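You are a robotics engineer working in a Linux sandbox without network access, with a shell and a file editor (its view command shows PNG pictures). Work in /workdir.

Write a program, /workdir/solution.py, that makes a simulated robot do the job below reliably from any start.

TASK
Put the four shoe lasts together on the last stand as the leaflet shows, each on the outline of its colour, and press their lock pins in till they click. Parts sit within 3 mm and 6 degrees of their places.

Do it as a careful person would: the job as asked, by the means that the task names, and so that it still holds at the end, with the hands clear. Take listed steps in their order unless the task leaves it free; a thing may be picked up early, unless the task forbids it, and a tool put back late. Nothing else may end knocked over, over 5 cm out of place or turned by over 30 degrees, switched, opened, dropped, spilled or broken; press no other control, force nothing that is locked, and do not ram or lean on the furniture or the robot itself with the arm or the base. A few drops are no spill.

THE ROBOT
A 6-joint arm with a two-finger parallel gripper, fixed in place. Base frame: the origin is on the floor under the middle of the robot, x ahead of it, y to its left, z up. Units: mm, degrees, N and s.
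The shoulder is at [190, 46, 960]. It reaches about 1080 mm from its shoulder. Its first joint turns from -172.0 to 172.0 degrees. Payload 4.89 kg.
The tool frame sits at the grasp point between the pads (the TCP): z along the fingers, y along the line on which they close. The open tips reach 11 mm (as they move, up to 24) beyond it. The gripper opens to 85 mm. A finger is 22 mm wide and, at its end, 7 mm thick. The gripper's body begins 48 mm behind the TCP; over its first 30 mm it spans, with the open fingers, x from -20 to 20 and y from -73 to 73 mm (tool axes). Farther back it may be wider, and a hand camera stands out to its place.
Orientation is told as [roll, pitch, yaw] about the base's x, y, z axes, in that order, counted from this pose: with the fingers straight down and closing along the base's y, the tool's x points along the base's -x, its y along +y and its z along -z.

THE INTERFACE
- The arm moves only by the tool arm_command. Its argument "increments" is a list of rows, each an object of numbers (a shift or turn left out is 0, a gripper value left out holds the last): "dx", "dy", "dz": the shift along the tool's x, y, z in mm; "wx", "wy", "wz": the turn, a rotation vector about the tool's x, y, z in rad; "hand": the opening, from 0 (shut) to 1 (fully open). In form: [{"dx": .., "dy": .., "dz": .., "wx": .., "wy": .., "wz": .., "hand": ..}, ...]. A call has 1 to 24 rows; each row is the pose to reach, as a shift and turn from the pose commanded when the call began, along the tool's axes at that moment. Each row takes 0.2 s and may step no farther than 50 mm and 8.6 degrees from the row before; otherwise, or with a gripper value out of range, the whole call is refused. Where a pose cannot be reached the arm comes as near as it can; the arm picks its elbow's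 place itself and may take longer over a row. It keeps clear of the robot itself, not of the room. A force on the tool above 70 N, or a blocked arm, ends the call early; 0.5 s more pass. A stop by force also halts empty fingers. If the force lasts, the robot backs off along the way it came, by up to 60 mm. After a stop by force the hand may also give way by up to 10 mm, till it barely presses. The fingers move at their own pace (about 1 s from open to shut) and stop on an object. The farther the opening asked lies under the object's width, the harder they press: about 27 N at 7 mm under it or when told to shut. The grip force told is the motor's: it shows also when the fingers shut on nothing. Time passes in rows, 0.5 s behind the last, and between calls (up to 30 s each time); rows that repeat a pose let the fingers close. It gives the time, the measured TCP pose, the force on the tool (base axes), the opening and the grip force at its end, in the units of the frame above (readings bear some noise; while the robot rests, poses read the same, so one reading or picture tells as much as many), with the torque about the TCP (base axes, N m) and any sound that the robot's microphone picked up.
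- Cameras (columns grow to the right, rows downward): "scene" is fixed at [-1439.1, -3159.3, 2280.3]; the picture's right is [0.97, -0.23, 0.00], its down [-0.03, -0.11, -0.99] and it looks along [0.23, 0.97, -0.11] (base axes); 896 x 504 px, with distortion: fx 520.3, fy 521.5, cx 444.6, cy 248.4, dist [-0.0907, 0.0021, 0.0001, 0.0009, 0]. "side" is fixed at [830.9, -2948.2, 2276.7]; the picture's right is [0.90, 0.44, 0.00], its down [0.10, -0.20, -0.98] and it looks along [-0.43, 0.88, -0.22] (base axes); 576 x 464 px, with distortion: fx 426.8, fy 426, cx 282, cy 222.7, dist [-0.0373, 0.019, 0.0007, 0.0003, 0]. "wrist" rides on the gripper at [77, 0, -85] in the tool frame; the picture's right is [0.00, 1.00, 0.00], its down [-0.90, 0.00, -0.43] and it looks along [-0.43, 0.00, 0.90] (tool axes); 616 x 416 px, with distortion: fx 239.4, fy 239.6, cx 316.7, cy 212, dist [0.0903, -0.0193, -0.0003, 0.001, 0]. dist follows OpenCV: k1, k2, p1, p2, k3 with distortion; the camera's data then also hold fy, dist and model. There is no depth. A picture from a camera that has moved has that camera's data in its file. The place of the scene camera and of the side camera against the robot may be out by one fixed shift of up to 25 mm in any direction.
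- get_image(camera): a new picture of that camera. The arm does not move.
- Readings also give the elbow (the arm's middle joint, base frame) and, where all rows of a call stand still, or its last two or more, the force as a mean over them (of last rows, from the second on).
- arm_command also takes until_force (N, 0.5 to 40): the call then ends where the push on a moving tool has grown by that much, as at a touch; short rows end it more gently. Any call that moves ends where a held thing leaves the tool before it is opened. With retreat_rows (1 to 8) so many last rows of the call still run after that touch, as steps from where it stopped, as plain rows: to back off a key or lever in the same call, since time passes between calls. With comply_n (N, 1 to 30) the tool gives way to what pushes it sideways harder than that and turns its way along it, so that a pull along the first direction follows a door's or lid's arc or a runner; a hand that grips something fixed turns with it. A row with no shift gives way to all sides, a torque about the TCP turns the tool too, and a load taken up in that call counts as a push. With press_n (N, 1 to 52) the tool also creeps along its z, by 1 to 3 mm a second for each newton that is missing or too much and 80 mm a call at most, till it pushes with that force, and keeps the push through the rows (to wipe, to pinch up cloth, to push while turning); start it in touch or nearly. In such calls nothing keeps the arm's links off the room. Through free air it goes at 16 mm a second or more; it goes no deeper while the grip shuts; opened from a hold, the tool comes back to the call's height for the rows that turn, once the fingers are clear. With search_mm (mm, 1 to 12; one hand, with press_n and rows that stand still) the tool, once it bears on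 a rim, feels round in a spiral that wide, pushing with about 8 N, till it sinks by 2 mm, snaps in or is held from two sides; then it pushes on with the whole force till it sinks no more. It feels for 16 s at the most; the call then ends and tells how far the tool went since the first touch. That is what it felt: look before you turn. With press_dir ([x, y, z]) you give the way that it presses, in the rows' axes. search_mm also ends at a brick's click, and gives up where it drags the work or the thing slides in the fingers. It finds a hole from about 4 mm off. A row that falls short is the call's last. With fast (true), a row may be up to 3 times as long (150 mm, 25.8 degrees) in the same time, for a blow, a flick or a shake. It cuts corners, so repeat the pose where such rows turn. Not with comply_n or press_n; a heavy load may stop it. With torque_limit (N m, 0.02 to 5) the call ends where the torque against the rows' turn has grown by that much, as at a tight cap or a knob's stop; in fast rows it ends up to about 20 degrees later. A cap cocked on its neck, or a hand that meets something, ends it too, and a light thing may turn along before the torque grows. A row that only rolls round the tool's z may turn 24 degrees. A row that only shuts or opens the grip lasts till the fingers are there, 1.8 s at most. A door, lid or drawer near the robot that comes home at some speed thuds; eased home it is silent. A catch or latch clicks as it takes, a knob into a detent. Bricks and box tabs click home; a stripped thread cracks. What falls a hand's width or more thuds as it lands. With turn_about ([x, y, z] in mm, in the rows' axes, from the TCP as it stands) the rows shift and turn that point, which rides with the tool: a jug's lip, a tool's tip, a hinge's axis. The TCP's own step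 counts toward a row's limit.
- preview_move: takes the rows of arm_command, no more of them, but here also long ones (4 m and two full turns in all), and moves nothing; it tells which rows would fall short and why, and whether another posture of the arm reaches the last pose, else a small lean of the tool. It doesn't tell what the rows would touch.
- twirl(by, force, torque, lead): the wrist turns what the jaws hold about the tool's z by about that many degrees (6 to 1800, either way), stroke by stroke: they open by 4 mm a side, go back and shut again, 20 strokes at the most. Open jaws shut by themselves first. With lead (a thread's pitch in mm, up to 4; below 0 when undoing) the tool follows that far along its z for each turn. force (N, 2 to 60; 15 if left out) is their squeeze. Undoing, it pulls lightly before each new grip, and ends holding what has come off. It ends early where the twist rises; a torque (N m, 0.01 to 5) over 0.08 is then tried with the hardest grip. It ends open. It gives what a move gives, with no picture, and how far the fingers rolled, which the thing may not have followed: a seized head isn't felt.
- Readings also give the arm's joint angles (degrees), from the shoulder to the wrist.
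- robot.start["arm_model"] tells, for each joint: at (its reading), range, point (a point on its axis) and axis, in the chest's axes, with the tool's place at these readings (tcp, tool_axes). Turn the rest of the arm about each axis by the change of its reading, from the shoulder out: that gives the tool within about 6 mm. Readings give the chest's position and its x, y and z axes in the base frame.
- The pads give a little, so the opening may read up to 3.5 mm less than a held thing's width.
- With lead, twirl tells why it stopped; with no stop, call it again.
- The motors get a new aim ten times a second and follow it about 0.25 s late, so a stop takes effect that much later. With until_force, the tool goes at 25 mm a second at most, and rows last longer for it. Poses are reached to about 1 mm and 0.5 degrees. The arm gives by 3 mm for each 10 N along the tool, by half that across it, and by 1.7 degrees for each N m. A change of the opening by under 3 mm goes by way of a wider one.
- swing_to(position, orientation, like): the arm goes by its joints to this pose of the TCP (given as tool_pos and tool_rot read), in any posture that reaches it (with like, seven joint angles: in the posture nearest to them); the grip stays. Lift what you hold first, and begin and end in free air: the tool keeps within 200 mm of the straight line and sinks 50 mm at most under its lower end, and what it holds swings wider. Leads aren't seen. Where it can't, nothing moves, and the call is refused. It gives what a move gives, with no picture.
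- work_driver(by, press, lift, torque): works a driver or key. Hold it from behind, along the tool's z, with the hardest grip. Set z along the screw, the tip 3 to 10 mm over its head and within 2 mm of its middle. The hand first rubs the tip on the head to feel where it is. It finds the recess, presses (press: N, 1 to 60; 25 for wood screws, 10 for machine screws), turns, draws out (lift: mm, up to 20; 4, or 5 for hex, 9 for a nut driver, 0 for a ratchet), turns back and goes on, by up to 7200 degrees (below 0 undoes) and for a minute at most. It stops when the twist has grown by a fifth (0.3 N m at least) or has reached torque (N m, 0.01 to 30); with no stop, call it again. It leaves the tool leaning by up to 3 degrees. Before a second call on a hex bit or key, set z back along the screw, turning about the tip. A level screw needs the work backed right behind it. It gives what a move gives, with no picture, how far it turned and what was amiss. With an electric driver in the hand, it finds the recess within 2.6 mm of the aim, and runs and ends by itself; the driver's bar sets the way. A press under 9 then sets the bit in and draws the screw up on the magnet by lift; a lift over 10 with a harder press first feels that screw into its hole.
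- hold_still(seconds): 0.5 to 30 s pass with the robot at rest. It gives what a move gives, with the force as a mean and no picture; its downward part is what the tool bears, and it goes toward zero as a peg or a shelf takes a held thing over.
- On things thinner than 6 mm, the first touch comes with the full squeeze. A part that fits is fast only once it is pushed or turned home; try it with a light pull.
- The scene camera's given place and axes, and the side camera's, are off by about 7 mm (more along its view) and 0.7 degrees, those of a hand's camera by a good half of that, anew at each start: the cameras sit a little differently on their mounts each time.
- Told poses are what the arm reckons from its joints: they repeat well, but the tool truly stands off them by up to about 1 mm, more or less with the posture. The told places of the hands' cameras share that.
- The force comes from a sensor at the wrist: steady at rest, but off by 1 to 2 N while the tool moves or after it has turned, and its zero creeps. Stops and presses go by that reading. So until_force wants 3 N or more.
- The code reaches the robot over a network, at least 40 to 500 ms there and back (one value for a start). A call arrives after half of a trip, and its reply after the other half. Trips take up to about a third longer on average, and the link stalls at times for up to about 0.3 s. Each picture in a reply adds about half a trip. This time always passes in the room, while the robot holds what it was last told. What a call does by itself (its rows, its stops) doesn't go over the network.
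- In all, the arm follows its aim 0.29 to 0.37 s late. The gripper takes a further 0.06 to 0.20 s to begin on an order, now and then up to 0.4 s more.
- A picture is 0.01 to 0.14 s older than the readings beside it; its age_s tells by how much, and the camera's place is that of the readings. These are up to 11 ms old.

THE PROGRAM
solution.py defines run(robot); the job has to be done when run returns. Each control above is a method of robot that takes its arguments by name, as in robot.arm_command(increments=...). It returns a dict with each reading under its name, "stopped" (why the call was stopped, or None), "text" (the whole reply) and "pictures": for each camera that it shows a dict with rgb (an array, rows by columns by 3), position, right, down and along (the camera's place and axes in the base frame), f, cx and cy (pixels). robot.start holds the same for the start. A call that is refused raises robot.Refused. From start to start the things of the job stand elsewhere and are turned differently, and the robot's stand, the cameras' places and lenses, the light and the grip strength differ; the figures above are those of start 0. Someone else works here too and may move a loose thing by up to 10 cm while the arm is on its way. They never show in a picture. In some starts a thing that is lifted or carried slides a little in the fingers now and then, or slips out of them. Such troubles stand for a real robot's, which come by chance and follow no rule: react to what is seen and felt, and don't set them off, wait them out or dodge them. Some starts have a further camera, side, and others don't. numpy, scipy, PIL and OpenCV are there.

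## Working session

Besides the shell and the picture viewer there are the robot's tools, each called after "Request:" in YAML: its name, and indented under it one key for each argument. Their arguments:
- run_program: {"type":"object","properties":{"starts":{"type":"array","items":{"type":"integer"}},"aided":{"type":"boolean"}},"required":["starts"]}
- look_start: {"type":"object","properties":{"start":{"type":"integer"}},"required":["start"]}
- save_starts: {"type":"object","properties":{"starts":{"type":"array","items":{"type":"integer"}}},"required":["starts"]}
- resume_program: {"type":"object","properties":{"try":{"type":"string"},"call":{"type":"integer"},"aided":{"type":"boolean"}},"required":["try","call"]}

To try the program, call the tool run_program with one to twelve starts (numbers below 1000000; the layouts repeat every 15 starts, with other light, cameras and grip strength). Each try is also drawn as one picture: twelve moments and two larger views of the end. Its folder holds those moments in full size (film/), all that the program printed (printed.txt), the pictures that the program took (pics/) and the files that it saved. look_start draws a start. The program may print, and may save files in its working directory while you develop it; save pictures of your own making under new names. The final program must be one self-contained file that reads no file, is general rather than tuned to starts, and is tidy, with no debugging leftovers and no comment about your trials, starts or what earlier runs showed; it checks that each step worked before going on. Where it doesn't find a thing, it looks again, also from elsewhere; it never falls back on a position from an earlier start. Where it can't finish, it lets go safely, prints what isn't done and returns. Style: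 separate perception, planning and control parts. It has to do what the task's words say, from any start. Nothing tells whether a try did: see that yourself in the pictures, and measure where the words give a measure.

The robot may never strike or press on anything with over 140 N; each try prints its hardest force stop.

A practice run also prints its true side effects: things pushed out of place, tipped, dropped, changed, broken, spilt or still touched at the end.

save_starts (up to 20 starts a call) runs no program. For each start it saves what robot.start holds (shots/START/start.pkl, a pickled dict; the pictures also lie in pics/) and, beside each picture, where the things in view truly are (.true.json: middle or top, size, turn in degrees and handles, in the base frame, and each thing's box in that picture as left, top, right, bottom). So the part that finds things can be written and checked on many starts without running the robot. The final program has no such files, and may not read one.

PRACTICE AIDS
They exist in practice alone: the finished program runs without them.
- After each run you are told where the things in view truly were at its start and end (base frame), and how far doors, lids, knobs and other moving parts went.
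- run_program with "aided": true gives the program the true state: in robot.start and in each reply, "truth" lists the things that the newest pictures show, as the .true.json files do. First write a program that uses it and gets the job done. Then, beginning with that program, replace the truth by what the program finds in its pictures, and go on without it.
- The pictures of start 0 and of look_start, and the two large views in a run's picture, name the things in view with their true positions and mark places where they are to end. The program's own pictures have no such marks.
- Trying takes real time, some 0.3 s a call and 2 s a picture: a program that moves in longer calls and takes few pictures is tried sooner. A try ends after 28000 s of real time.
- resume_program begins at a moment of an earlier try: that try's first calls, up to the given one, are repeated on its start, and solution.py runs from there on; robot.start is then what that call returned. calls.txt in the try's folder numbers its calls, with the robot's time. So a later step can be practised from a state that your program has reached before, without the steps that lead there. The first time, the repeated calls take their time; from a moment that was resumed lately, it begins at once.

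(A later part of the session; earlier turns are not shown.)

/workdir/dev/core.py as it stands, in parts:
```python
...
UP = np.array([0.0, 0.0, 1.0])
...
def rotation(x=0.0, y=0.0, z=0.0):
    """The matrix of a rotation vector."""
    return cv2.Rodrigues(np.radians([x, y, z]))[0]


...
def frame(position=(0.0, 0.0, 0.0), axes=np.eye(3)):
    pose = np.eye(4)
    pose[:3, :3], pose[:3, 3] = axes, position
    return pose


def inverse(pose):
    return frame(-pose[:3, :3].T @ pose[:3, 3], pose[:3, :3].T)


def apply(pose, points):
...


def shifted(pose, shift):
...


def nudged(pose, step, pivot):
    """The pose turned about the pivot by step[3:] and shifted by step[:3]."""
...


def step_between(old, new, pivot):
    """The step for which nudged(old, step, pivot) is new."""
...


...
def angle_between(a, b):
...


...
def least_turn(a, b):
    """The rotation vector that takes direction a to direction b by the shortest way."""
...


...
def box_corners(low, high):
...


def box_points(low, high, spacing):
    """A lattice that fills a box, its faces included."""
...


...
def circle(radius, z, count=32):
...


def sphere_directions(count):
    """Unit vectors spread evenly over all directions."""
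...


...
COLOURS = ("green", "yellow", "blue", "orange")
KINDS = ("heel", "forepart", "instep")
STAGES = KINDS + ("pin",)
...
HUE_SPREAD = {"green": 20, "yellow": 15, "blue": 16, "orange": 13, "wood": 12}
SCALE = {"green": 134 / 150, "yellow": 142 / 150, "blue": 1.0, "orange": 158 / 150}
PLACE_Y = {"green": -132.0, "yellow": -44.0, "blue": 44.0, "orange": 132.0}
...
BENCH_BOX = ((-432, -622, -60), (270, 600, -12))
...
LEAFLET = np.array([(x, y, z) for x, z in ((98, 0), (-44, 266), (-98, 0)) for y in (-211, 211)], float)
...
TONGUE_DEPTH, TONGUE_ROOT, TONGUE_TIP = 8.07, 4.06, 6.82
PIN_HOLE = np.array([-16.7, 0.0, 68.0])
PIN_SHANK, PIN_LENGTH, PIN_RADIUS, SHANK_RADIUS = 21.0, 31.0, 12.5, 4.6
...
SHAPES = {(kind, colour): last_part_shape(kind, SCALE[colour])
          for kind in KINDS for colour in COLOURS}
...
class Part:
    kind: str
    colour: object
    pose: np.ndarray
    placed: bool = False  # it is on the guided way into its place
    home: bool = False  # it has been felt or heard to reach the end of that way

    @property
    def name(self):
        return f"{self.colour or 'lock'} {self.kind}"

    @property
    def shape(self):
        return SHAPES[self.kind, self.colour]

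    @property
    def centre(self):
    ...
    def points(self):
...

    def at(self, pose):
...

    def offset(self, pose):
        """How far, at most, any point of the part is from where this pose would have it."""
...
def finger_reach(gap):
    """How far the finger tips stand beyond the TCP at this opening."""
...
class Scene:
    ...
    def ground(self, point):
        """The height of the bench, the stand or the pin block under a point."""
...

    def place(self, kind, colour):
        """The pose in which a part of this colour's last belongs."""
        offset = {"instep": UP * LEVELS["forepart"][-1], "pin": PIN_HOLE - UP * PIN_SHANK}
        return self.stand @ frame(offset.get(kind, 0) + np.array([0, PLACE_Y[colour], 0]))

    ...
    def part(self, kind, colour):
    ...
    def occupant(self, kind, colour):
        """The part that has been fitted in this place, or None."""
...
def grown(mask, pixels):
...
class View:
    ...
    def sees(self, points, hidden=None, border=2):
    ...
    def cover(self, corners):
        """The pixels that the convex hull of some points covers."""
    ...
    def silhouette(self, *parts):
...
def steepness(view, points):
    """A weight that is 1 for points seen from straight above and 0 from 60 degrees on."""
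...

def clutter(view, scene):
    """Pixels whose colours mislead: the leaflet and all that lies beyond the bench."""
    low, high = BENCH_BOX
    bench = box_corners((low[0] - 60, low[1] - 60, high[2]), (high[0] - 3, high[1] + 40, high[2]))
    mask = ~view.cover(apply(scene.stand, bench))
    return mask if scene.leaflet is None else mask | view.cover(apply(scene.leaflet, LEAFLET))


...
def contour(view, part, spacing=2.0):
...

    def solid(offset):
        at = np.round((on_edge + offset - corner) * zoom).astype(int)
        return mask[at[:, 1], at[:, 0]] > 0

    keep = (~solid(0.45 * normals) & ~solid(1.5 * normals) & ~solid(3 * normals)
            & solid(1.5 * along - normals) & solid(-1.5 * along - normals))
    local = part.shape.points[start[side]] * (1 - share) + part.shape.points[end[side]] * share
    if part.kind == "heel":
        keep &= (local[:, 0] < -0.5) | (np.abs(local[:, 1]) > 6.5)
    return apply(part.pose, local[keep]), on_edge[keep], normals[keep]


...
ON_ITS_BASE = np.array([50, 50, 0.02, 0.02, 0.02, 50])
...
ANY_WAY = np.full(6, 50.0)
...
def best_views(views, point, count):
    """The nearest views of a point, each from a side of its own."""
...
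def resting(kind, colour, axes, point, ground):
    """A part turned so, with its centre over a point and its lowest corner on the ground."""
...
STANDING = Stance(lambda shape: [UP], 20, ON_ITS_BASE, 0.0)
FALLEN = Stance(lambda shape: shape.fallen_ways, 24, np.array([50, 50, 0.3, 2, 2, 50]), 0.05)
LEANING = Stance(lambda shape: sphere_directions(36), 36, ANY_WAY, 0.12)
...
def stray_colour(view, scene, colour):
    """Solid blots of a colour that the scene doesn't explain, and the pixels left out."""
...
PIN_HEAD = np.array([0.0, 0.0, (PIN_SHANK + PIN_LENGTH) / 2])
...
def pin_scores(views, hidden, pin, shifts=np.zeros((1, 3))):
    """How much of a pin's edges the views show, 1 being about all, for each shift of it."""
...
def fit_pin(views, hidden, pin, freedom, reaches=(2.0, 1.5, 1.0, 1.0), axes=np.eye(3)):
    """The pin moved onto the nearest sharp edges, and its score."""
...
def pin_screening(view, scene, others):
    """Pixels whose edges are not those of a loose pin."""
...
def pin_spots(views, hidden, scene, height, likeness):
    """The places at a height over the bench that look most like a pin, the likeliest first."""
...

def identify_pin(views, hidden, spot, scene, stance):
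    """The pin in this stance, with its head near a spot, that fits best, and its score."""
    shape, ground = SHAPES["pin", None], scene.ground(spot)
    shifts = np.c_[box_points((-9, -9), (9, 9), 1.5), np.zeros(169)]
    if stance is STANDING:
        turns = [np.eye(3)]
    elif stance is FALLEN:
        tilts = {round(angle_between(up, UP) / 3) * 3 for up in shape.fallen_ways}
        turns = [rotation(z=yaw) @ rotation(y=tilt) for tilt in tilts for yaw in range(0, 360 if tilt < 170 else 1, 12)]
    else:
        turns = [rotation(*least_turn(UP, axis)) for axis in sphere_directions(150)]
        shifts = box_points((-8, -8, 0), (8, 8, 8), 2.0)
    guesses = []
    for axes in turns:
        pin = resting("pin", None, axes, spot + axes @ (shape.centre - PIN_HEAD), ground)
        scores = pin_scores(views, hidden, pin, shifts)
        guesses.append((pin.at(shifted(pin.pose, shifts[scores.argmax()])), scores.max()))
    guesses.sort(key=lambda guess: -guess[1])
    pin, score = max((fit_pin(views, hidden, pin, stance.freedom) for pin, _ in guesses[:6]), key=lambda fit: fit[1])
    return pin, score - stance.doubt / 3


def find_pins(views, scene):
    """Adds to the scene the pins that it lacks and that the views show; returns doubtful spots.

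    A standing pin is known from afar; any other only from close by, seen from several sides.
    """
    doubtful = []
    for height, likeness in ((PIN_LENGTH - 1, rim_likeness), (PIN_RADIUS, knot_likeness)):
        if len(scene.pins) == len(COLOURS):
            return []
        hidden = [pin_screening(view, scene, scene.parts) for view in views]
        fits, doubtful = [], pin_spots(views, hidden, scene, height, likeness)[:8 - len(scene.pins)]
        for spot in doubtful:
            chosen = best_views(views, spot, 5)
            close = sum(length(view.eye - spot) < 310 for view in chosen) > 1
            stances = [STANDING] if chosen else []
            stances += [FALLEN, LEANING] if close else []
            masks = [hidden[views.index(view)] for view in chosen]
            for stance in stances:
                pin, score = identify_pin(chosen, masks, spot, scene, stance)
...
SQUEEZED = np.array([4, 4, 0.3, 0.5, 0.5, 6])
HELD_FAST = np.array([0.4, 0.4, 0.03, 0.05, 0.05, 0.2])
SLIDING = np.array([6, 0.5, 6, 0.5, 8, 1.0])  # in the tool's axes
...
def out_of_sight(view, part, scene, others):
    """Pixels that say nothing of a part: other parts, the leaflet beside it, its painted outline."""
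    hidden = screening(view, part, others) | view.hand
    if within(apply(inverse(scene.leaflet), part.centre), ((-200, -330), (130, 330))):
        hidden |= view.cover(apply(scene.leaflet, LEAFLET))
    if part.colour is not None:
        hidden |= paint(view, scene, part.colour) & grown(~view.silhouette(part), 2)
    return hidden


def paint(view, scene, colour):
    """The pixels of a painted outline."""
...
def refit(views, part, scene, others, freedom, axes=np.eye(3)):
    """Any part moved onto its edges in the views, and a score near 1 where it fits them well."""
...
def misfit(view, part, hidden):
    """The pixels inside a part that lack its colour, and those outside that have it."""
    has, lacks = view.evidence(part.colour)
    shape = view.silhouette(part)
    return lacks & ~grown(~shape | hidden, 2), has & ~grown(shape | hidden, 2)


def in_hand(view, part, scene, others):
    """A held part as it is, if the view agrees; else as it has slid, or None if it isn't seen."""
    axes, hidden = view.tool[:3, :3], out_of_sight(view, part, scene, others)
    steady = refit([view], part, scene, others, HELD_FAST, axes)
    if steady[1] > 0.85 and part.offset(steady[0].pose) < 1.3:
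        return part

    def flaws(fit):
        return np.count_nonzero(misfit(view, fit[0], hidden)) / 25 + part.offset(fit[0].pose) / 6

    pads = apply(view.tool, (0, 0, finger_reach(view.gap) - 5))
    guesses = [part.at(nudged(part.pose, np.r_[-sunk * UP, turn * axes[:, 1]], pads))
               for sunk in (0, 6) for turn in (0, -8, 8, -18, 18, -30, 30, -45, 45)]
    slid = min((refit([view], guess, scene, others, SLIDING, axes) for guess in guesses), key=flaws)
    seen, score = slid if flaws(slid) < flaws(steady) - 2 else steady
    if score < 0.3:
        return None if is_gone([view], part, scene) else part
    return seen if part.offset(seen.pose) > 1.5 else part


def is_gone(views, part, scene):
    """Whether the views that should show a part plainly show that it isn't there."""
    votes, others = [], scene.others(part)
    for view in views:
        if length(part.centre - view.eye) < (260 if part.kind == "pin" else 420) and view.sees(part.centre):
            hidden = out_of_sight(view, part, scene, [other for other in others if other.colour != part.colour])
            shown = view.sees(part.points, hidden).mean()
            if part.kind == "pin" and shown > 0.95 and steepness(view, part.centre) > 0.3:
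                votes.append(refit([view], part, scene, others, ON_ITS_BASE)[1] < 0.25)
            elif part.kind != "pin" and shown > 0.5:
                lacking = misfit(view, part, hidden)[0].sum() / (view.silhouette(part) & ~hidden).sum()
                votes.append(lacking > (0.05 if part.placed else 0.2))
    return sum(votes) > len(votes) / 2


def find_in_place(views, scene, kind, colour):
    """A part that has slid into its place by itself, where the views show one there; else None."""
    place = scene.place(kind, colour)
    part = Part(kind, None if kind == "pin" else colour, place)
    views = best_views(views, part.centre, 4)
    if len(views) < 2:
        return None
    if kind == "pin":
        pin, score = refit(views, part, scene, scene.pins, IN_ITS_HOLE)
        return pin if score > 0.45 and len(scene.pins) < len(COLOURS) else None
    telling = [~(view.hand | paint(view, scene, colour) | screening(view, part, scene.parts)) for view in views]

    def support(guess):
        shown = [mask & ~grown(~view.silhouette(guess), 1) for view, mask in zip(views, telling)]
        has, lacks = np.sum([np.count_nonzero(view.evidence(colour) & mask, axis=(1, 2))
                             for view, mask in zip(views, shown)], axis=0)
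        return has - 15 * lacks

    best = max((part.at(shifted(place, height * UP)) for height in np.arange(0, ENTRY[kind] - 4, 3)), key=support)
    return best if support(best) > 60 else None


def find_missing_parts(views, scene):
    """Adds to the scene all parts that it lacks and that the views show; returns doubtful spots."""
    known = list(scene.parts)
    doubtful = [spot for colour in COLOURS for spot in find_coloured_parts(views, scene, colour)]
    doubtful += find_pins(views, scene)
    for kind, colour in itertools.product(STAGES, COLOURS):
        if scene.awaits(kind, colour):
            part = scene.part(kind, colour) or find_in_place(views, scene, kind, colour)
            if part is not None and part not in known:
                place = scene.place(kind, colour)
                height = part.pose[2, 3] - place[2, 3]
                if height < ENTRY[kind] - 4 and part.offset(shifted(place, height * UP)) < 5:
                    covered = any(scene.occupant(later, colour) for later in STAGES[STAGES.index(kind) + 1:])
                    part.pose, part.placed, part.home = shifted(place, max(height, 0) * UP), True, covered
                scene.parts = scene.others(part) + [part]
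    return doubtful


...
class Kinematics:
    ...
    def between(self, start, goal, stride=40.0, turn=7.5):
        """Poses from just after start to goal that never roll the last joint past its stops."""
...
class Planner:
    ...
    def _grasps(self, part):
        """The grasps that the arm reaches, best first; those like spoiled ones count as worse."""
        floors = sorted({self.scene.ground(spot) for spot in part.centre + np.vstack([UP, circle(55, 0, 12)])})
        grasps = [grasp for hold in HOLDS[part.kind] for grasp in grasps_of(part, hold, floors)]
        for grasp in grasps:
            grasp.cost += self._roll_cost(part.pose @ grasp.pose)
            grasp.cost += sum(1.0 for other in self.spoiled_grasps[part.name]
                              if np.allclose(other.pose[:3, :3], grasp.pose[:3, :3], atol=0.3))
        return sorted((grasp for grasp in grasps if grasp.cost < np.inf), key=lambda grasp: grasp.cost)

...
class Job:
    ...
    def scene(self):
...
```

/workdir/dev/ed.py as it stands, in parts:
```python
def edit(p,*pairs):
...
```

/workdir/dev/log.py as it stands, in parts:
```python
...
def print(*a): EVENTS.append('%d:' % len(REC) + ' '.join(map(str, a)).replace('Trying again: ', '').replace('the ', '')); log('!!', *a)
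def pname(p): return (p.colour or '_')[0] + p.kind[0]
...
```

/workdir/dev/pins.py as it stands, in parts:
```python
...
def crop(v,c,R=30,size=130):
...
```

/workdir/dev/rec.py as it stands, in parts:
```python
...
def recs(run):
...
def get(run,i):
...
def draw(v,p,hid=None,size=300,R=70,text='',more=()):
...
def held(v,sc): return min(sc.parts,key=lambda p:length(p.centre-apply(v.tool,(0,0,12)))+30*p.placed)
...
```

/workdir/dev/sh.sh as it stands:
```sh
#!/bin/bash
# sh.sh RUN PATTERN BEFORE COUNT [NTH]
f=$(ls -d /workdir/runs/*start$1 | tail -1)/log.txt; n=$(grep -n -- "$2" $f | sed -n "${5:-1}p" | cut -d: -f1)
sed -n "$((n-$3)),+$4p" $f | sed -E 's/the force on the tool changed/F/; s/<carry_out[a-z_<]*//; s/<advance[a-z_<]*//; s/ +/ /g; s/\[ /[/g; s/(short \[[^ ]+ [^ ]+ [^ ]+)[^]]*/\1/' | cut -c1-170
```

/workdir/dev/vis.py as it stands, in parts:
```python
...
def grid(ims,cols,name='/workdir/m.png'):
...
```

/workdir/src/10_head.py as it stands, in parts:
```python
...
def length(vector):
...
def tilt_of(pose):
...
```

View /workdir/m2.png

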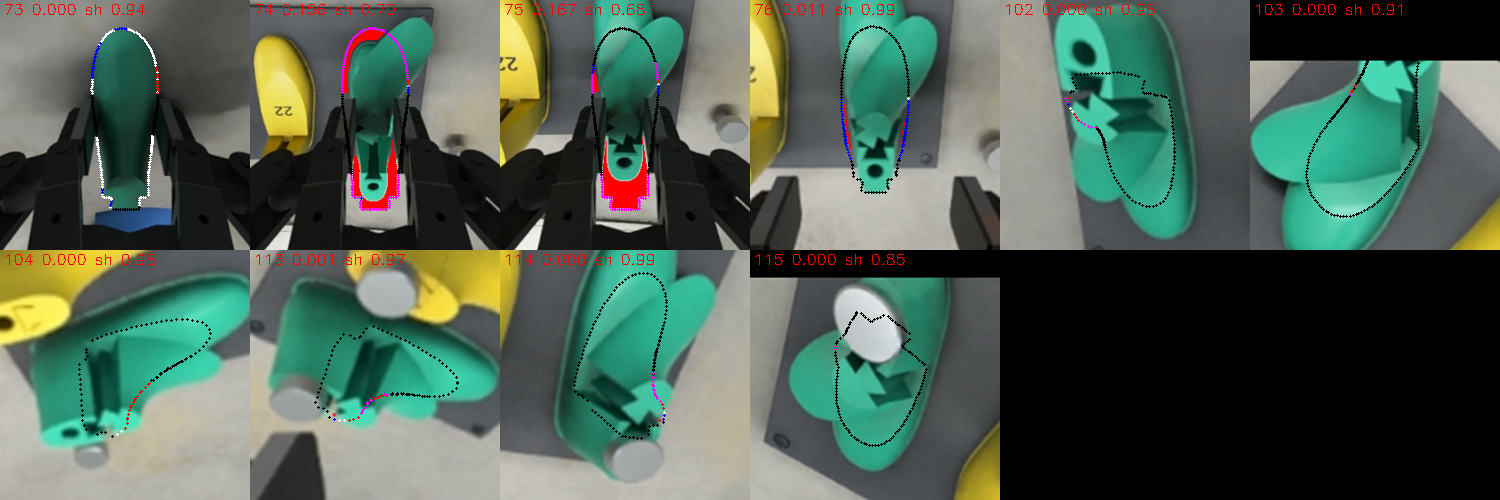

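View /workdir/m.png

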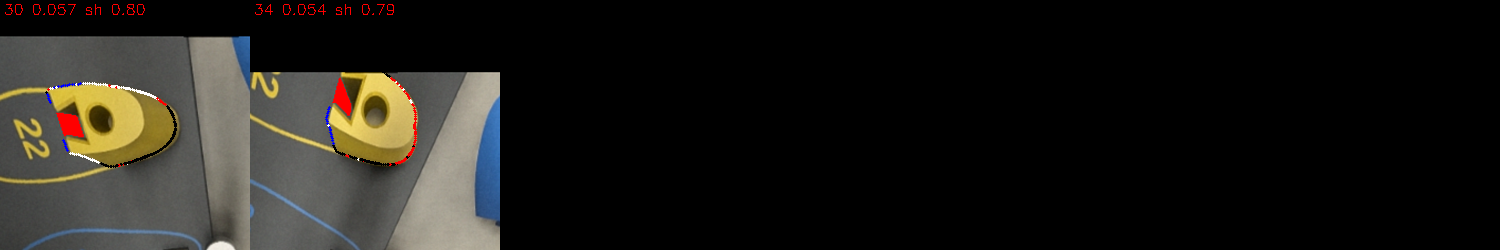

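```bash
cd /workdir/dev; export OMP_NUM_THREADS=1; f=../runs/014_start105/log.txt; grep -E "LOOK.*(study|follow_l)|UPDATE|MOVE.*_p" $f | awk '/LOOK/{printf "%s%s ",$2,($3~/study/?"s":"");next} /UPDATE/{o=""; for(i=4;i<=NF;i++) if($i~/\//) o=o" "$i; printf "[%s n=%s%s]\n",$2,$3,o; next}{print}'; ./sh.sh 105 "MOVE fit _p" 0 22 4;  ./sh.sh 107 "slid gf" 4 12
```

```text
[11.5s n=15]
15 16 17 [7.6s n=15]
18 19 20 [8.0s n=15]
21 22 23 [6.6s n=15]
24 25 26 [4.4s n=15]
[0.9s n=15]
33 34 35 36s 37s 38s [2.3s n=16 _p/147]
[0.1s n=16 _p/147]
69 70 71 [0.4s n=16 _p/147]
[0.1s n=16 _p/147]
107 108 109 [0.3s n=16 _p/147]
[0.2s n=16 _p/147]
MOVE fit _p [-104.1  -35.7   10.5] tilt 0 cost 0.8 lean 0 width 24.9 gap 40 axis [0.3 1.  0. ] tip [-0.  0. 22.]
MOVE fit _p [-86.4  83.4  10.5] tilt 0 cost 0.8 lean 0 width 24.9 gap 40 axis [0.3 1.  0. ] tip [-0.  0. 22.]
MOVE fit _p [140.2 349.9  10.5] tilt 0 cost 0.8 lean 0 width 25.0 gap 40 axis [0.7 0.7 0. ] tip [-0.  0. 22.]
MOVE park _p [ 18.5 181.9  13.8] tilt 147 cost 20.3 lean 109 width 24.9 gap 40 axis [ 0.3 -1.  -0. ] tip [-1.6 -0.4 26.6]
130 131 132 [6.5s n=15]
133 134 135 136s 137s 138s [7.8s n=16 _p/36]
MOVE fit _p [ 19.7 185.    8.6] tilt 36 cost 4.9 lean 26 width 25.0 gap 40 axis [1. 0. 0.] tip [ 0.   1.7 22.4]
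[0.3s n=16]
MOVE fit _p [19.7 185. 8.6] tilt 36 cost 4.9 lean 26 width 25.0 gap 40 axis [1. 0. 0.] tip [0. 1.7 22.4]
 travel<approach t920 [15.9 180.2 115.6] short [-0.2 -0.2 -0.3] F [2.3 -1.1 -1.3] gap 85.2 0.0 
 LOOK 139 approach
 refit approach _p score 0.57 [0.6 -0.3 0. 0. -0. 6.4] TRUE-me [-1.3 0.4 -0.3] yaw -0 tilt 35/36
 grip<approach t921 [15.9 180.2 115.7] short [-0. 0. 0.1] F [2.2 -1.2 -1.4] gap 40.0 0.1 
 approach t924 [15.6 179.6 76.1] short [0.1 0.3 0.2] F [-0.2 -0.2 0.8] gap 40.0 0.1 
 approach t926 [15.3 179.7 37.2] short [0.4 0.2 0.3] F [-0.1 0.8 -0.6] gap 40.0 0.2 
 lower<approach t928 [15.5 179.7 30.6] short [0.2 0.2 -0.3] F [0.2 -0.2 -0.1] gap 40.0 0.1 
 grip<grip<fit t929 [15.5 179.7 30.7] short [0. 0. 0.1] F [0.2 -0.2 0.5] gap 24.8 25.8 
 carry<carry_over<fit t936 [-24.8 -131.8 132.4] short [-0.2 -0.3 0.4] F [-1.6 -0.9 1. ] gap 24.8 26.0 
 enter<fit t937 [-25.7 -131.9 127.9] short [0.7 -0.2 -0.1] F [-1.1 -0.7 0.8] gap 24.8 25.5 
 lower<enter<fit t939 [-24.4 -132.3 116.2] short [-0.6 0.2 0.2] F [0.5 -0.6 -0.1] gap 24.8 25.2 
 lower<enter<fit t941 [-25.4 -132.1 105.8] short [0.4 0. 0.8] F [0.1 0.8 1.8] gap 24.8 25.6 
 lower<set_down<fit t943 [-25.7 -132.5 96.1] short [0.6 0.4 3.6] F [1.5 1.4 9.8] gap 24.8 26.5 
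 grip<release<fit t946 [-25.7 -132.6 96.1] short [-0. 0.1 -0.] F [0.1 0.2 -0.5] gap 39.6 0.0 
 withdraw<release<fit t947 [-25. -131.8 171.2] short [-0.7 -0.8 -4.9] F [0.1 0. -0.8] gap 39.6 0.0 
 LOOK 140 fit
 travel<press t950 [-16.4 -132.1 167.2] short [-0.3 0.1 0.2] F [-0.1 2.3 -1.3] gap 0.0 21.2 
 grip<press<press_home t951 [-16.4 -132.1 167.1] short [-0. 0. -0.1] F [0. 2.1 -1.1] gap 0.0 21.0 
 press<press_home t952 [-16.6 -131.6 137.2] short [-0.1 -0.4 0.1] F [-0.4 1.7 -1. ] gap 0.0 20.5 
 lower<press t956 [-17.3 -131.9 101.8] short [0.6 -0.1 6.2] F [-1.9 -1. 12.7] gap 0.0 15.8 snap 
 press<press_home t957 [-16.4 -132.1 137.6] short [-0.3 0.1 -6.] F [-0.1 0.5 -0.2] gap 0.0 20.6 
PRESS _p 15 -0.3
 refit grip<fit gf score 0.99 [0.2 0.3 0.3 -0.1 0.6 0.3] TRUE-me [-0.3 -0.5 -0.5] yaw 1 tilt 0/1
 carry<carry_over<fit t304 [100.2 -131.9 111.1] short [0.6 -0.1 -0.6] F [-6.5 2.7 -1. ] gap 46.8 29.9 
 LOOK 51 check_hold<carry_over<fit
 refit in_hand<check_hold<carry_over gf score 0.60 [0.6 0.4 -0. -0. 0.1 0.9] TRUE-me [0.6 -0.1 0.1] yaw 0 tilt 4/0
!! slid gf [3.8 1.2 11.9 -0. 36.4 -1.7] TRUE-me [-3.4 -1. -13.1] yaw 3 tilt 4/36
 carry<put_back t311 [147.3 251.8 52.3] short [-1.3 0.6 0.7] F [-0.2 -0.2 -0.8] gap 46.8 30.1 
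 lower<put_back t315 [147.2 252. 12.1] short [0.1 -0.2 0.5] F [0.8 0.1 2. ] gap 46.8 30.4 
 grip<put_back t316 [147.9 251.6 11.3] short [-0.7 0.4 -0.8] F [0.4 -0.1 -0.1] gap 62.4 0.0 
 withdraw<put_back t318 [147.6 251.5 91.8] short [0.3 0.1 0.5] F [-0.1 0. -0.4] gap 62.4 0.1 
!! lose gf TRUE-me [49.2 384.4 86.9] yaw -168 tilt 4/36
!! Trying again: the green forepart cannot be put down as it is held.
 travel<_views_from<look_at t319 [147.8 251.3 119.1] short [-0.2 0.2 -0.9] F [0.2 0.3 -0.7] gap 62.4 0.2 
 travel<_views_from<look_at t324 [145.1 276.8 160. ] short [0.7 -0.1 0.2] F [6.2 -2.9 -0.8] gap 85.2 0.0 
```

```bash
cd /workdir/dev; export OMP_NUM_THREADS=1; cat > t27.py <<'E'
from pins import *
np.set_printoptions(precision=2)
run='014_start105'
good=[p for p in get(run,139)[1].pins if not p.placed][0]; bad=[p for p in get(run,60)[1].pins if tilt_of(p.pose)>90][0]
ims=[]
for grp in ((15,16,17),(18,19,20),(21,22,23),(33,34,35),(36,37,38),(130,131,132),(133,134,135),(136,137,138)):
    vs=[get(run,i)[0] for i in grp]; sc=get(run,grp[0])[1]; sc.parts=[p for p in sc.parts if length(p.centre-good.centre)>20]
    hid=[pin_screening(v,sc,sc.parts) for v in vs]
    o=[]
    for h,l in ((30,rim_likeness),(12.5,knot_likeness)):
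        sp=pin_spots(vs,hid,sc,h,l); d=[length((s-good.centre)[:2]) for s in sp]; o.append((int(np.argmin(d)),round(min(d))))
    s=sp[o[1][0]]; t=time.time(); p,q=identify_pin(vs,hid,s,sc,LEANING)
    print(grp,o,'good %.2f bad %.2f'%(fit_pin(vs,hid,good,ANY_WAY)[1],fit_pin(vs,hid,bad,ANY_WAY)[1]),'id t%.0f %.2f %.1fs'%(tilt_of(p.pose),q+.04,time.time()-t))
    if grp[0] in (33,36,130): ims+=[crop(v,good.centre,size=170) for v in vs]+[draw(v,good,R=30,size=170) for v in vs]+[draw(v,bad,R=30,size=170) for v in vs]
grid(ims,9)
E
python t27.py; cp ../m.png ../m2.png; python rec.py held 107 51 32 89 90
```

```text
(15, 16, 17) [(8, 249), (4, 240)] good 0.10 bad 0.04 id t78 0.19 1.0s
(18, 19, 20) [(46, 37), (13, 70)] good 0.30 bad 0.24 id t36 0.27 1.0s
(21, 22, 23) [(21, 247), (5, 242)] good 0.00 bad 0.00 id t55 0.12 1.0s
(33, 34, 35) [(0, 5), (5, 13)] good 0.78 bad 0.61 id t156 0.45 1.0s
(36, 37, 38) [(0, 1), (0, 10)] good 0.82 bad 0.75 id t30 0.34 0.9s
(130, 131, 132) [(0, 7), (0, 12)] good 0.76 bad 0.48 id t21 0.35 1.0s
(133, 134, 135) [(0, 5), (0, 9)] good 0.78 bad 0.54 id t37 0.81 1.0s
(136, 137, 138) [(0, 3), (1, 12)] good 0.83 bad 0.60 id t35 0.33 1.0s
```

View /workdir/m2.png

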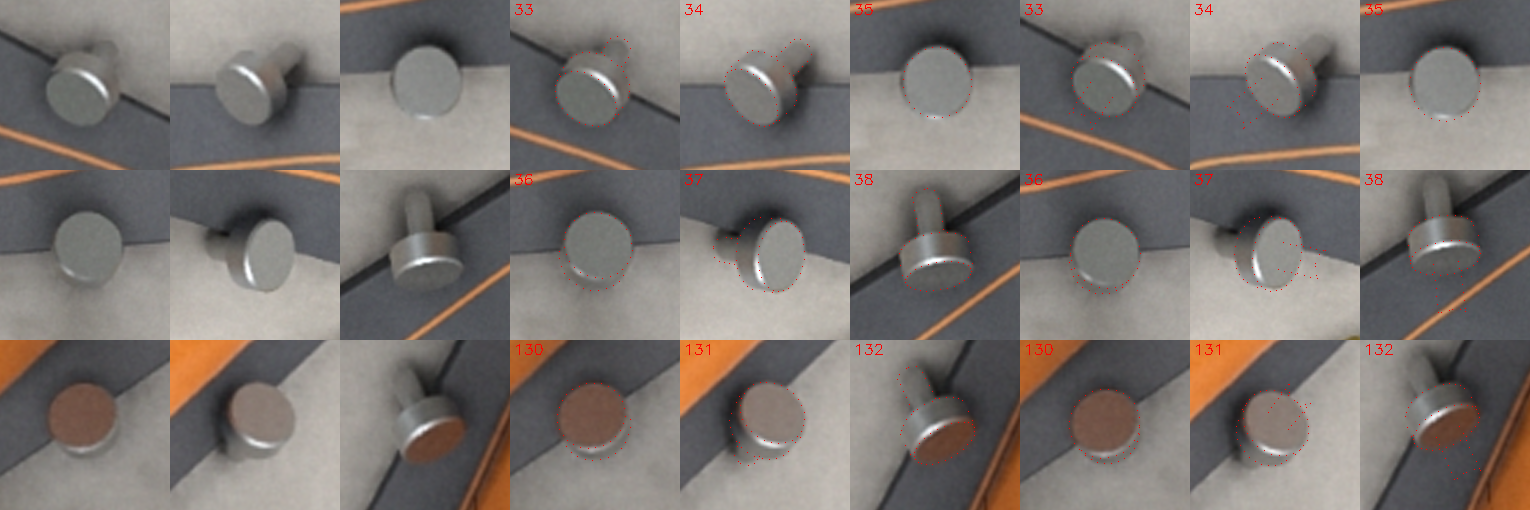

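View /workdir/m.png

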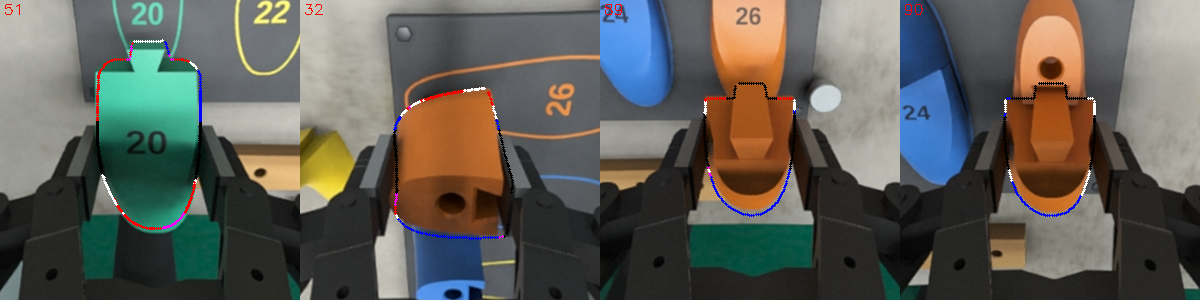

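```bash
cd /workdir; python - <<'E'
exec(open('dev/ed.py').read())
between('src/45_pins.py',"def identify_pin",None,'''def identify_pin(views, hidden, spot, scene, stance):
    """The pin in this stance, with its head near a spot, that fits best, and its score."""
    shape = SHAPES["pin", None]
    shifts = box_points((-13.5, -13.5, 0), (13.5, 13.5, 0), 1.5)
    if stance is STANDING:
        turns = [np.eye(3)]
    elif stance is FALLEN:
        tilts = {round(angle_between(up, UP) / 3) * 3 for up in shape.fallen_ways}
        turns = [rotation(z=yaw) @ rotation(y=tilt)
                 for tilt in tilts for yaw in range(0, 360 if tilt < 170 else 1, 12)]
    else:
        turns = [rotation(*least_turn(UP, axis)) for axis in sphere_directions(150)]
        shifts = box_points((-12, -12, -2), (12, 12, 2), 2.0)
    guesses = []
    for axes, floor in itertools.product(turns, scene.floors(spot, 25)):
        pin = resting("pin", None, axes, spot + axes @ (shape.centre - PIN_HEAD), floor)
        scores = pin_scores(views, hidden, pin, shifts)
        guesses.append((pin.at(shifted(pin.pose, shifts[scores.argmax()])), scores.max()))
    pins = [pin for pin, _ in sorted(guesses, key=lambda guess: -guess[1])[:6]]
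    if stance is LEANING:
        pins += [pin.at(pin.pose @ frame(2 * PIN_HEAD, rotation(x=180))) for pin in pins]
    pin, score = max((fit_pin(views, hidden, pin, stance.freedom) for pin in pins), key=lambda fit: fit[1])
    return pin, score - stance.doubt / 3


def pin_at(views, hidden, spot, scene):
    """The pin near a spot and its score, or None.

    A standing pin is known from afar; any other only from close by, seen from several sides.
    """
    chosen = best_views(views, spot, 5)
    masks = [hidden[views.index(view)] for view in chosen]
    close = sum(length(view.eye - spot) < 310 for view in chosen) > 1
    propped = len(scene.floors(spot, 25)) > 1 or any(length(part.points - spot).min() < 35 for part in scene.parts)
    best = None
    for stance, possible, enough in ((STANDING, chosen, 0.36), (FALLEN, close, 0.55),
                                     (LEANING, close and propped, 0.55)):
        if possible and (best is None or best[1] < 0.8):
            fit = identify_pin(chosen, masks, spot, scene, stance)
            if fit[1] > max(enough, best[1] if best else 0):
                best = fit
    return best


def find_pins(views, scene):
    """Adds to the scene the pins that it lacks and that the views show; returns doubtful spots."""
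    ranked = []
    for height, likeness in ((PIN_LENGTH - 1, rim_likeness), (PIN_RADIUS, knot_likeness)):
        if len(scene.pins) == len(COLOURS):
            return []
        hidden = [pin_screening(view, scene, scene.parts) for view in views]
        spots = pin_spots(views, hidden, scene, height, likeness)[:8 - len(scene.pins)]
        ranked += enumerate(spots)
        fits = filter(None, (pin_at(views, hidden, spot, scene) for spot in spots))
        for pin, _ in sorted(fits, key=lambda fit: -fit[1]):
            if len(scene.pins) < len(COLOURS) and all(length(pin.centre - other.centre) > 22 for other in scene.pins):
                scene.parts.append(pin)
    return [spot for _, spot in sorted(ranked, key=lambda item: item[0])
            if all(length(spot - pin.centre) > 30 for pin in scene.pins)]


''')
edit('src/20_models.py',("    def place(self, kind",'''    def floors(self, point, radius):
        """The heights of the ground round a point, from the lowest up."""
        return sorted({self.ground(spot) for spot in point + np.vstack([UP, circle(radius, 0, 12)])})

    def place(self, kind'''),
("PIN_HOLE = ","GROOVE_BOX = ((-8.5, -7, 0), (0, 7, 68))\nPIN_HOLE = "),
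("    @property\n    def complete",'''    def is_covered(self, part):
        """Whether a part that goes after this one has been fitted in its last."""
        return any(self.occupant(later, part.colour) for later in STAGES[STAGES.index(part.kind) + 1:])

    @property
    def complete'''))
edit('src/64_grasps.py',("sorted({self.scene.ground(spot) for spot in part.centre + np.vstack([UP, circle(55, 0, 12)])})","self.scene.floors(part.centre, 55)"))
between('src/38_bench.py',"def clutter",None,'''def beyond_bench(view, scene):
    low, high = BENCH_BOX
    bench = box_corners((low[0] - 60, low[1] - 60, high[2]), (high[0] - 3, high[1] + 40, high[2]))
    return ~view.cover(apply(scene.stand, bench))


def clutter(view, scene):
    """Pixels whose colours mislead: the leaflet and all that lies beyond the bench."""
    return beyond_bench(view, scene) | view.cover(apply(scene.leaflet, LEAFLET))


''')
edit('src/48_track.py',("HELD_FAST = np.array([0.4, 0.4, 0.03, 0.05, 0.05, 0.2])","HELD_FAST = np.array([0.05, 0.1, 0.03, 0.05, 0.05, 0.1])  # in the tool's axes"),
("""        hidden |= paint(view, scene, part.colour) & grown(~view.silhouette(part), 2)
""","""        behind = paint(view, scene, part.colour) | (beyond_bench(view, scene) & (part.colour == FLOOR_COLOUR))
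        hidden |= behind & grown(~view.silhouette(part), 2)
"""),("other parts, the leaflet beside it, its painted outline.","other parts, the leaflet beside it, paint or floor of its colour."),
("""    return lacks & ~grown(~shape""","""    if part.kind == "heel":
        lacks = lacks & ~view.cover(apply(part.pose, box_corners(*GROOVE_BOX)))
    return lacks & ~grown(~shape"""),
("""                    covered = any(scene.occupant(later, colour) for later in STAGES[STAGES.index(kind) + 1:])
                    part.pose, part.placed, part.home = shifted(place, max(height, 0) * UP), True, covered
""","""                    part.pose = shifted(place, max(height, 0) * UP)
                    part.placed, part.home = True, scene.is_covered(part)
"""))
edit('src/20_models.py',("SCALE = {","FLOOR_COLOUR = \"green\"\nSCALE = {"))
between('src/48_track.py',"def in_hand","def find_in_place",'''def in_hand(view, part, scene, others):
    """A held part as it is, if the view agrees; else as it has slid a little; else None."""
    axes, hidden = view.tool[:3, :3], out_of_sight(view, part, scene, others)
    steady = refit([view], part, scene, others, HELD_FAST, axes)
    if steady[1] > 0.88:
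        return part
    near = grown(view.silhouette(part), 8)

    def flaws(fit):
        seen, score = fit
        lacking, surplus = misfit(view, seen, hidden)
        return (lacking.sum() + (surplus & near).sum()) / 25 + part.offset(seen.pose) / 4 - 10 * score

    pads = apply(view.tool, (0, 0, finger_reach(view.gap) - 5))
    guesses = [part.at(nudged(part.pose, np.r_[-sunk * UP, turn * axes[:, 1]], pads))
               for sunk in (0, 6) for turn in (0, -7, 7, -15, 15)]
    slid = min((refit([view], guess, scene, others, SLIDING, axes) for guess in guesses), key=flaws)
    seen, score = slid if flaws(slid) < flaws(steady) - 1 else (part, steady[1])
    global DEBUG; DEBUG = steady[1], slid[1], flaws(steady), flaws(slid)
    return seen if score > 0.55 and part.offset(seen.pose) < 16 else None


def surplus_share(view, part, scene):
    """How much stray colour lies round the uppermost coloured part of a last, against its own area."""
    kin = [scene.part(kind, part.colour) for kind in KINDS]
    if None in kin or [other for other in kin if other.placed][-1:] != [part]:
        return 0.0
    shape = view.silhouette(part)
    stray = stray_colour(view, scene, part.colour)[0] & ~paint(view, scene, part.colour)
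    return (~grown(~stray, 1) & grown(shape, 15)).sum() / shape.sum()


def is_gone(views, part, scene):
    """Whether the views that should show a part plainly show that it isn't there."""
    votes, others = [], scene.others(part)
    for view in views:
        if length(part.centre - view.eye) < (260 if part.kind == "pin" else 420) and view.sees(part.centre):
            hidden = out_of_sight(view, part, scene, [other for other in others if other.colour != part.colour])
            shown = view.sees(part.points, hidden).mean()
            if part.kind == "pin" and shown > 0.95 and steepness(view, part.centre) > 0.3:
                votes.append(refit([view], part, scene, others, ON_ITS_BASE)[1] < 0.25)
            elif part.kind != "pin" and shown > 0.5:
                lacking = misfit(view, part, hidden)[0].sum() / (view.silhouette(part) & ~hidden).sum()
                votes.append(lacking + 2 * surplus_share(view, part, scene) > (0.04 if part.placed else 0.2))
    return sum(votes) > len(votes) / 2


''')
E
./build.sh dev/log.py; cd dev; export OMP_NUM_THREADS=1; cat > t28.py <<'E'
from rec import *
import core
lo=[]
for run in sys.argv[1:]:
    R=recs(run); H=None
    for i,r in enumerate(R):
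        if r['who'].startswith('grip'):
            v,sc=get(run,i); p=held(v,sc); H=None
            if p.kind!='pin': H=inverse(v.tool)@refit([v],p,sc,sc.others(p),SQUEEZED)[0].pose; key=p.kind,p.colour
        elif r['who'].startswith('check_hold') and H is not None:
            v,sc=get(run,i); p=sc.part(*key); p.pose=v.tool@H; core.DEBUG=None; s=in_hand(v,p,sc,sc.others(p)); q=s or p
            ts=[t for t in v.truth if p.kind in t['name'] and p.colour in t['name']]
            mid=(p.shape.points.min(0)+p.shape.points.max(0))/2
            e=ts[0]['centre']-apply(q.pose,mid) if ts else np.zeros(3)
            if s is not p or np.abs(e).max()>1.7: print(run[-3:],i,pname(p),r['who'][11:16],'NONE' if s is None else step_between(p.pose,q.pose,p.centre),'err',e,'tilt %s/%.0f'%(ts and ts[0]['tilt'],tilt_of(q.pose)),core.DEBUG and '%.2f %.2f %.1f %.1f'%core.DEBUG)
            elif core.DEBUG: lo.append(round(float(core.DEBUG[0]),2))
            H=inverse(v.tool)@q.pose
print(sorted(lo))
E
(python t28.py 12 64 66 67 70 > /tmp/a & python t28.py 101 103 105 107 > /tmp/b; wait; cat /tmp/a /tmp/b)
```

```text
12 22 gh carry [-0.2 -1.  -2.6  2.1  2.2  0.9] err [0.9 1.7 1.6] tilt 4/3 0.73 0.93 -7.1 -8.3
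12 23 gh fit [0. 0. 0. 0. 0. 0.] err [1.2 2.1 1.6] tilt 3/3 0.87 0.94 -8.6 -9.1
12 40 yh carry [ 0.  0. -0.  0.  0.  0.] err [1.7 1.5 1.9] tilt 1/0 None
12 77 bi carry [ 0.2 -0.2 -0.1 -0.1  1.8 -0.5] err [-0.   0.6  0.1] tilt 0/2 0.73 0.77 -1.8 -3.0
12 85 oi carry [-0.1  0.  -5.8 -0.5  0.2 -0.2] err [ 1.1  0.9 -0.3] tilt 1/1 0.30 0.97 22.5 -8.2
64 77 oi carry [-0.4  1.1 -0.8  2.4 -0.2 -2.2] err [-0.2 -0.3 -0.3] tilt 2/2 0.49 1.00 0.3 -9.0
66 41 of fit [-0.2 -0.   1.4 -0.1 -5.9  0.2] err [-0.5  0.8 -0.7] tilt 6/6 0.25 0.99 15.2 2.0
66 51 gf carry [-0.1 -0.1 -4.2  1.1 -1.8 -0.1] err [0.1 0.8 0.7] tilt 3/2 0.68 0.99 -4.6 -8.4
66 71 bi carry [ 0.2  0.5 -6.5 -3.4  1.1 -0.1] err [-0.5  0.7 -0.5] tilt 4/4 0.27 0.86 13.1 -6.0
67 37 yh carry [ 0.1 -0.2 -0.7  0.9  0.2  0.1] err [-0.3  1.3  0.8] tilt 0/1 0.78 0.94 -7.0 -8.5
67 64 bi fit [ 0.5 -0.1 -0.2 -0.4  2.7 -0.7] err [-0.7  0.2 -0.4] tilt 0/2 0.78 0.87 -6.6 -7.9
67 78 yi carry [-0.2  0.2 -1.9 -0.9 -1.1  0. ] err [ 0.3  0.7 -0.6] tilt 1/1 0.74 0.94 -0.4 -8.6
70 35 yh carry [0. 0. 0. 0. 0. 0.] err [-1.7 -0.9 -0.3] tilt 0/0 None
70 67 gi fit NONE err [-0.1  0.1 -0.6] tilt 1/0 0.53 0.53 -1.4 -2.6
70 71 bi fit NONE err [-0.3 -0.3 -0.5] tilt 0/0 0.57 0.49 -0.1 -2.3
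70 73 bi fit NONE err [-0.5 -0.1 -0.6] tilt 4/4 0.49 0.55 8.5 6.4
[0.55, 0.69, 0.69, 0.7, 0.7, 0.73, 0.74, 0.75, 0.76, 0.77, 0.78, 0.8, 0.8, 0.81, 0.81, 0.82, 0.82, 0.84, 0.84, 0.85, 0.85, 0.86, 0.86, 0.87, 0.88]
101 16 bh carry [-0.1  0.4  0.4  0.6 -0.1 -0.6] err [-0.3  0.6  0.1] tilt 0/0 0.81 0.97 -8.0 -9.4
101 17 bh enter [-0.  -0.3 -0.4 -0.1  0.   0.2] err [-0.2  0.6  0.1] tilt 0/1 0.84 1.00 -8.2 -9.9
101 46 bf carry [-0.   0.   1.4  0.2 -5.9  0. ] err [ 0.3  0.8 -0.5] tilt 0/1 0.70 1.00 -0.5 -8.2
101 64 gi carry [-0.5  0.   0.1 -0.7 -0.2 -0.2] err [-0.2  0.1  0. ] tilt 2/1 0.64 0.77 -4.8 -6.2
101 84 oi enter NONE err [0.3 0.6 0. ] tilt 1/1 0.00 0.00 0.0 0.0
103 83 gi carry [ 2.5 -0.1 -3.9  4.  -5.2 -0.5] err [-1.1 -0.1 -0.8] tilt 8/7 0.08 0.87 43.4 -6.3
105 112 oi carry [ 2.2  0.5 -4.5  3.9 -6.3 -1. ] err [-0.1 -0.4  0.2] tilt 9/8 0.07 0.99 76.5 -6.8
107 32 oh carry [-0.1  0.5 -3.2 -1.7  3.2 -0.7] err [ 1.  -1.2  1. ] tilt 4/3 0.34 0.98 4.5 -8.4
107 33 oh carry [-0.  0. -0.  0.  0.  0.] err [ 0.1 -1.9  0.9] tilt 2/0 None
107 51 gf carry [ 1.   0.1  0.4 -1.   2.9  1.2] err [ 0.1  0.1 -0.4] tilt 4/3 0.66 0.96 -3.7 -7.0
107 66 yf carry [-0.7 -0.1 -0.4  0.3  4.1 -0.3] err [ 0.2 -1.1 -0.1] tilt 5/4 0.77 1.00 -4.9 -8.9
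107 74 gi carry NONE err [ -2.6  13.6 -35.5] tilt 0/0 0.01 0.27 67.6 24.6
107 75 gi enter NONE err [ -2.1  13.3 -36.1] tilt 0/0 0.03 0.33 71.6 8.5
107 89 oi carry [ 0.4 -0.3 -1.1  0.5 -1.3 -0. ] err [-0.5  0.  -0.3] tilt 1/1 0.42 0.94 1.6 -1.3
[0.66, 0.68, 0.71, 0.76, 0.78, 0.8, 0.82, 0.84, 0.85, 0.86, 0.87, 0.88, 0.88, 0.88]
```

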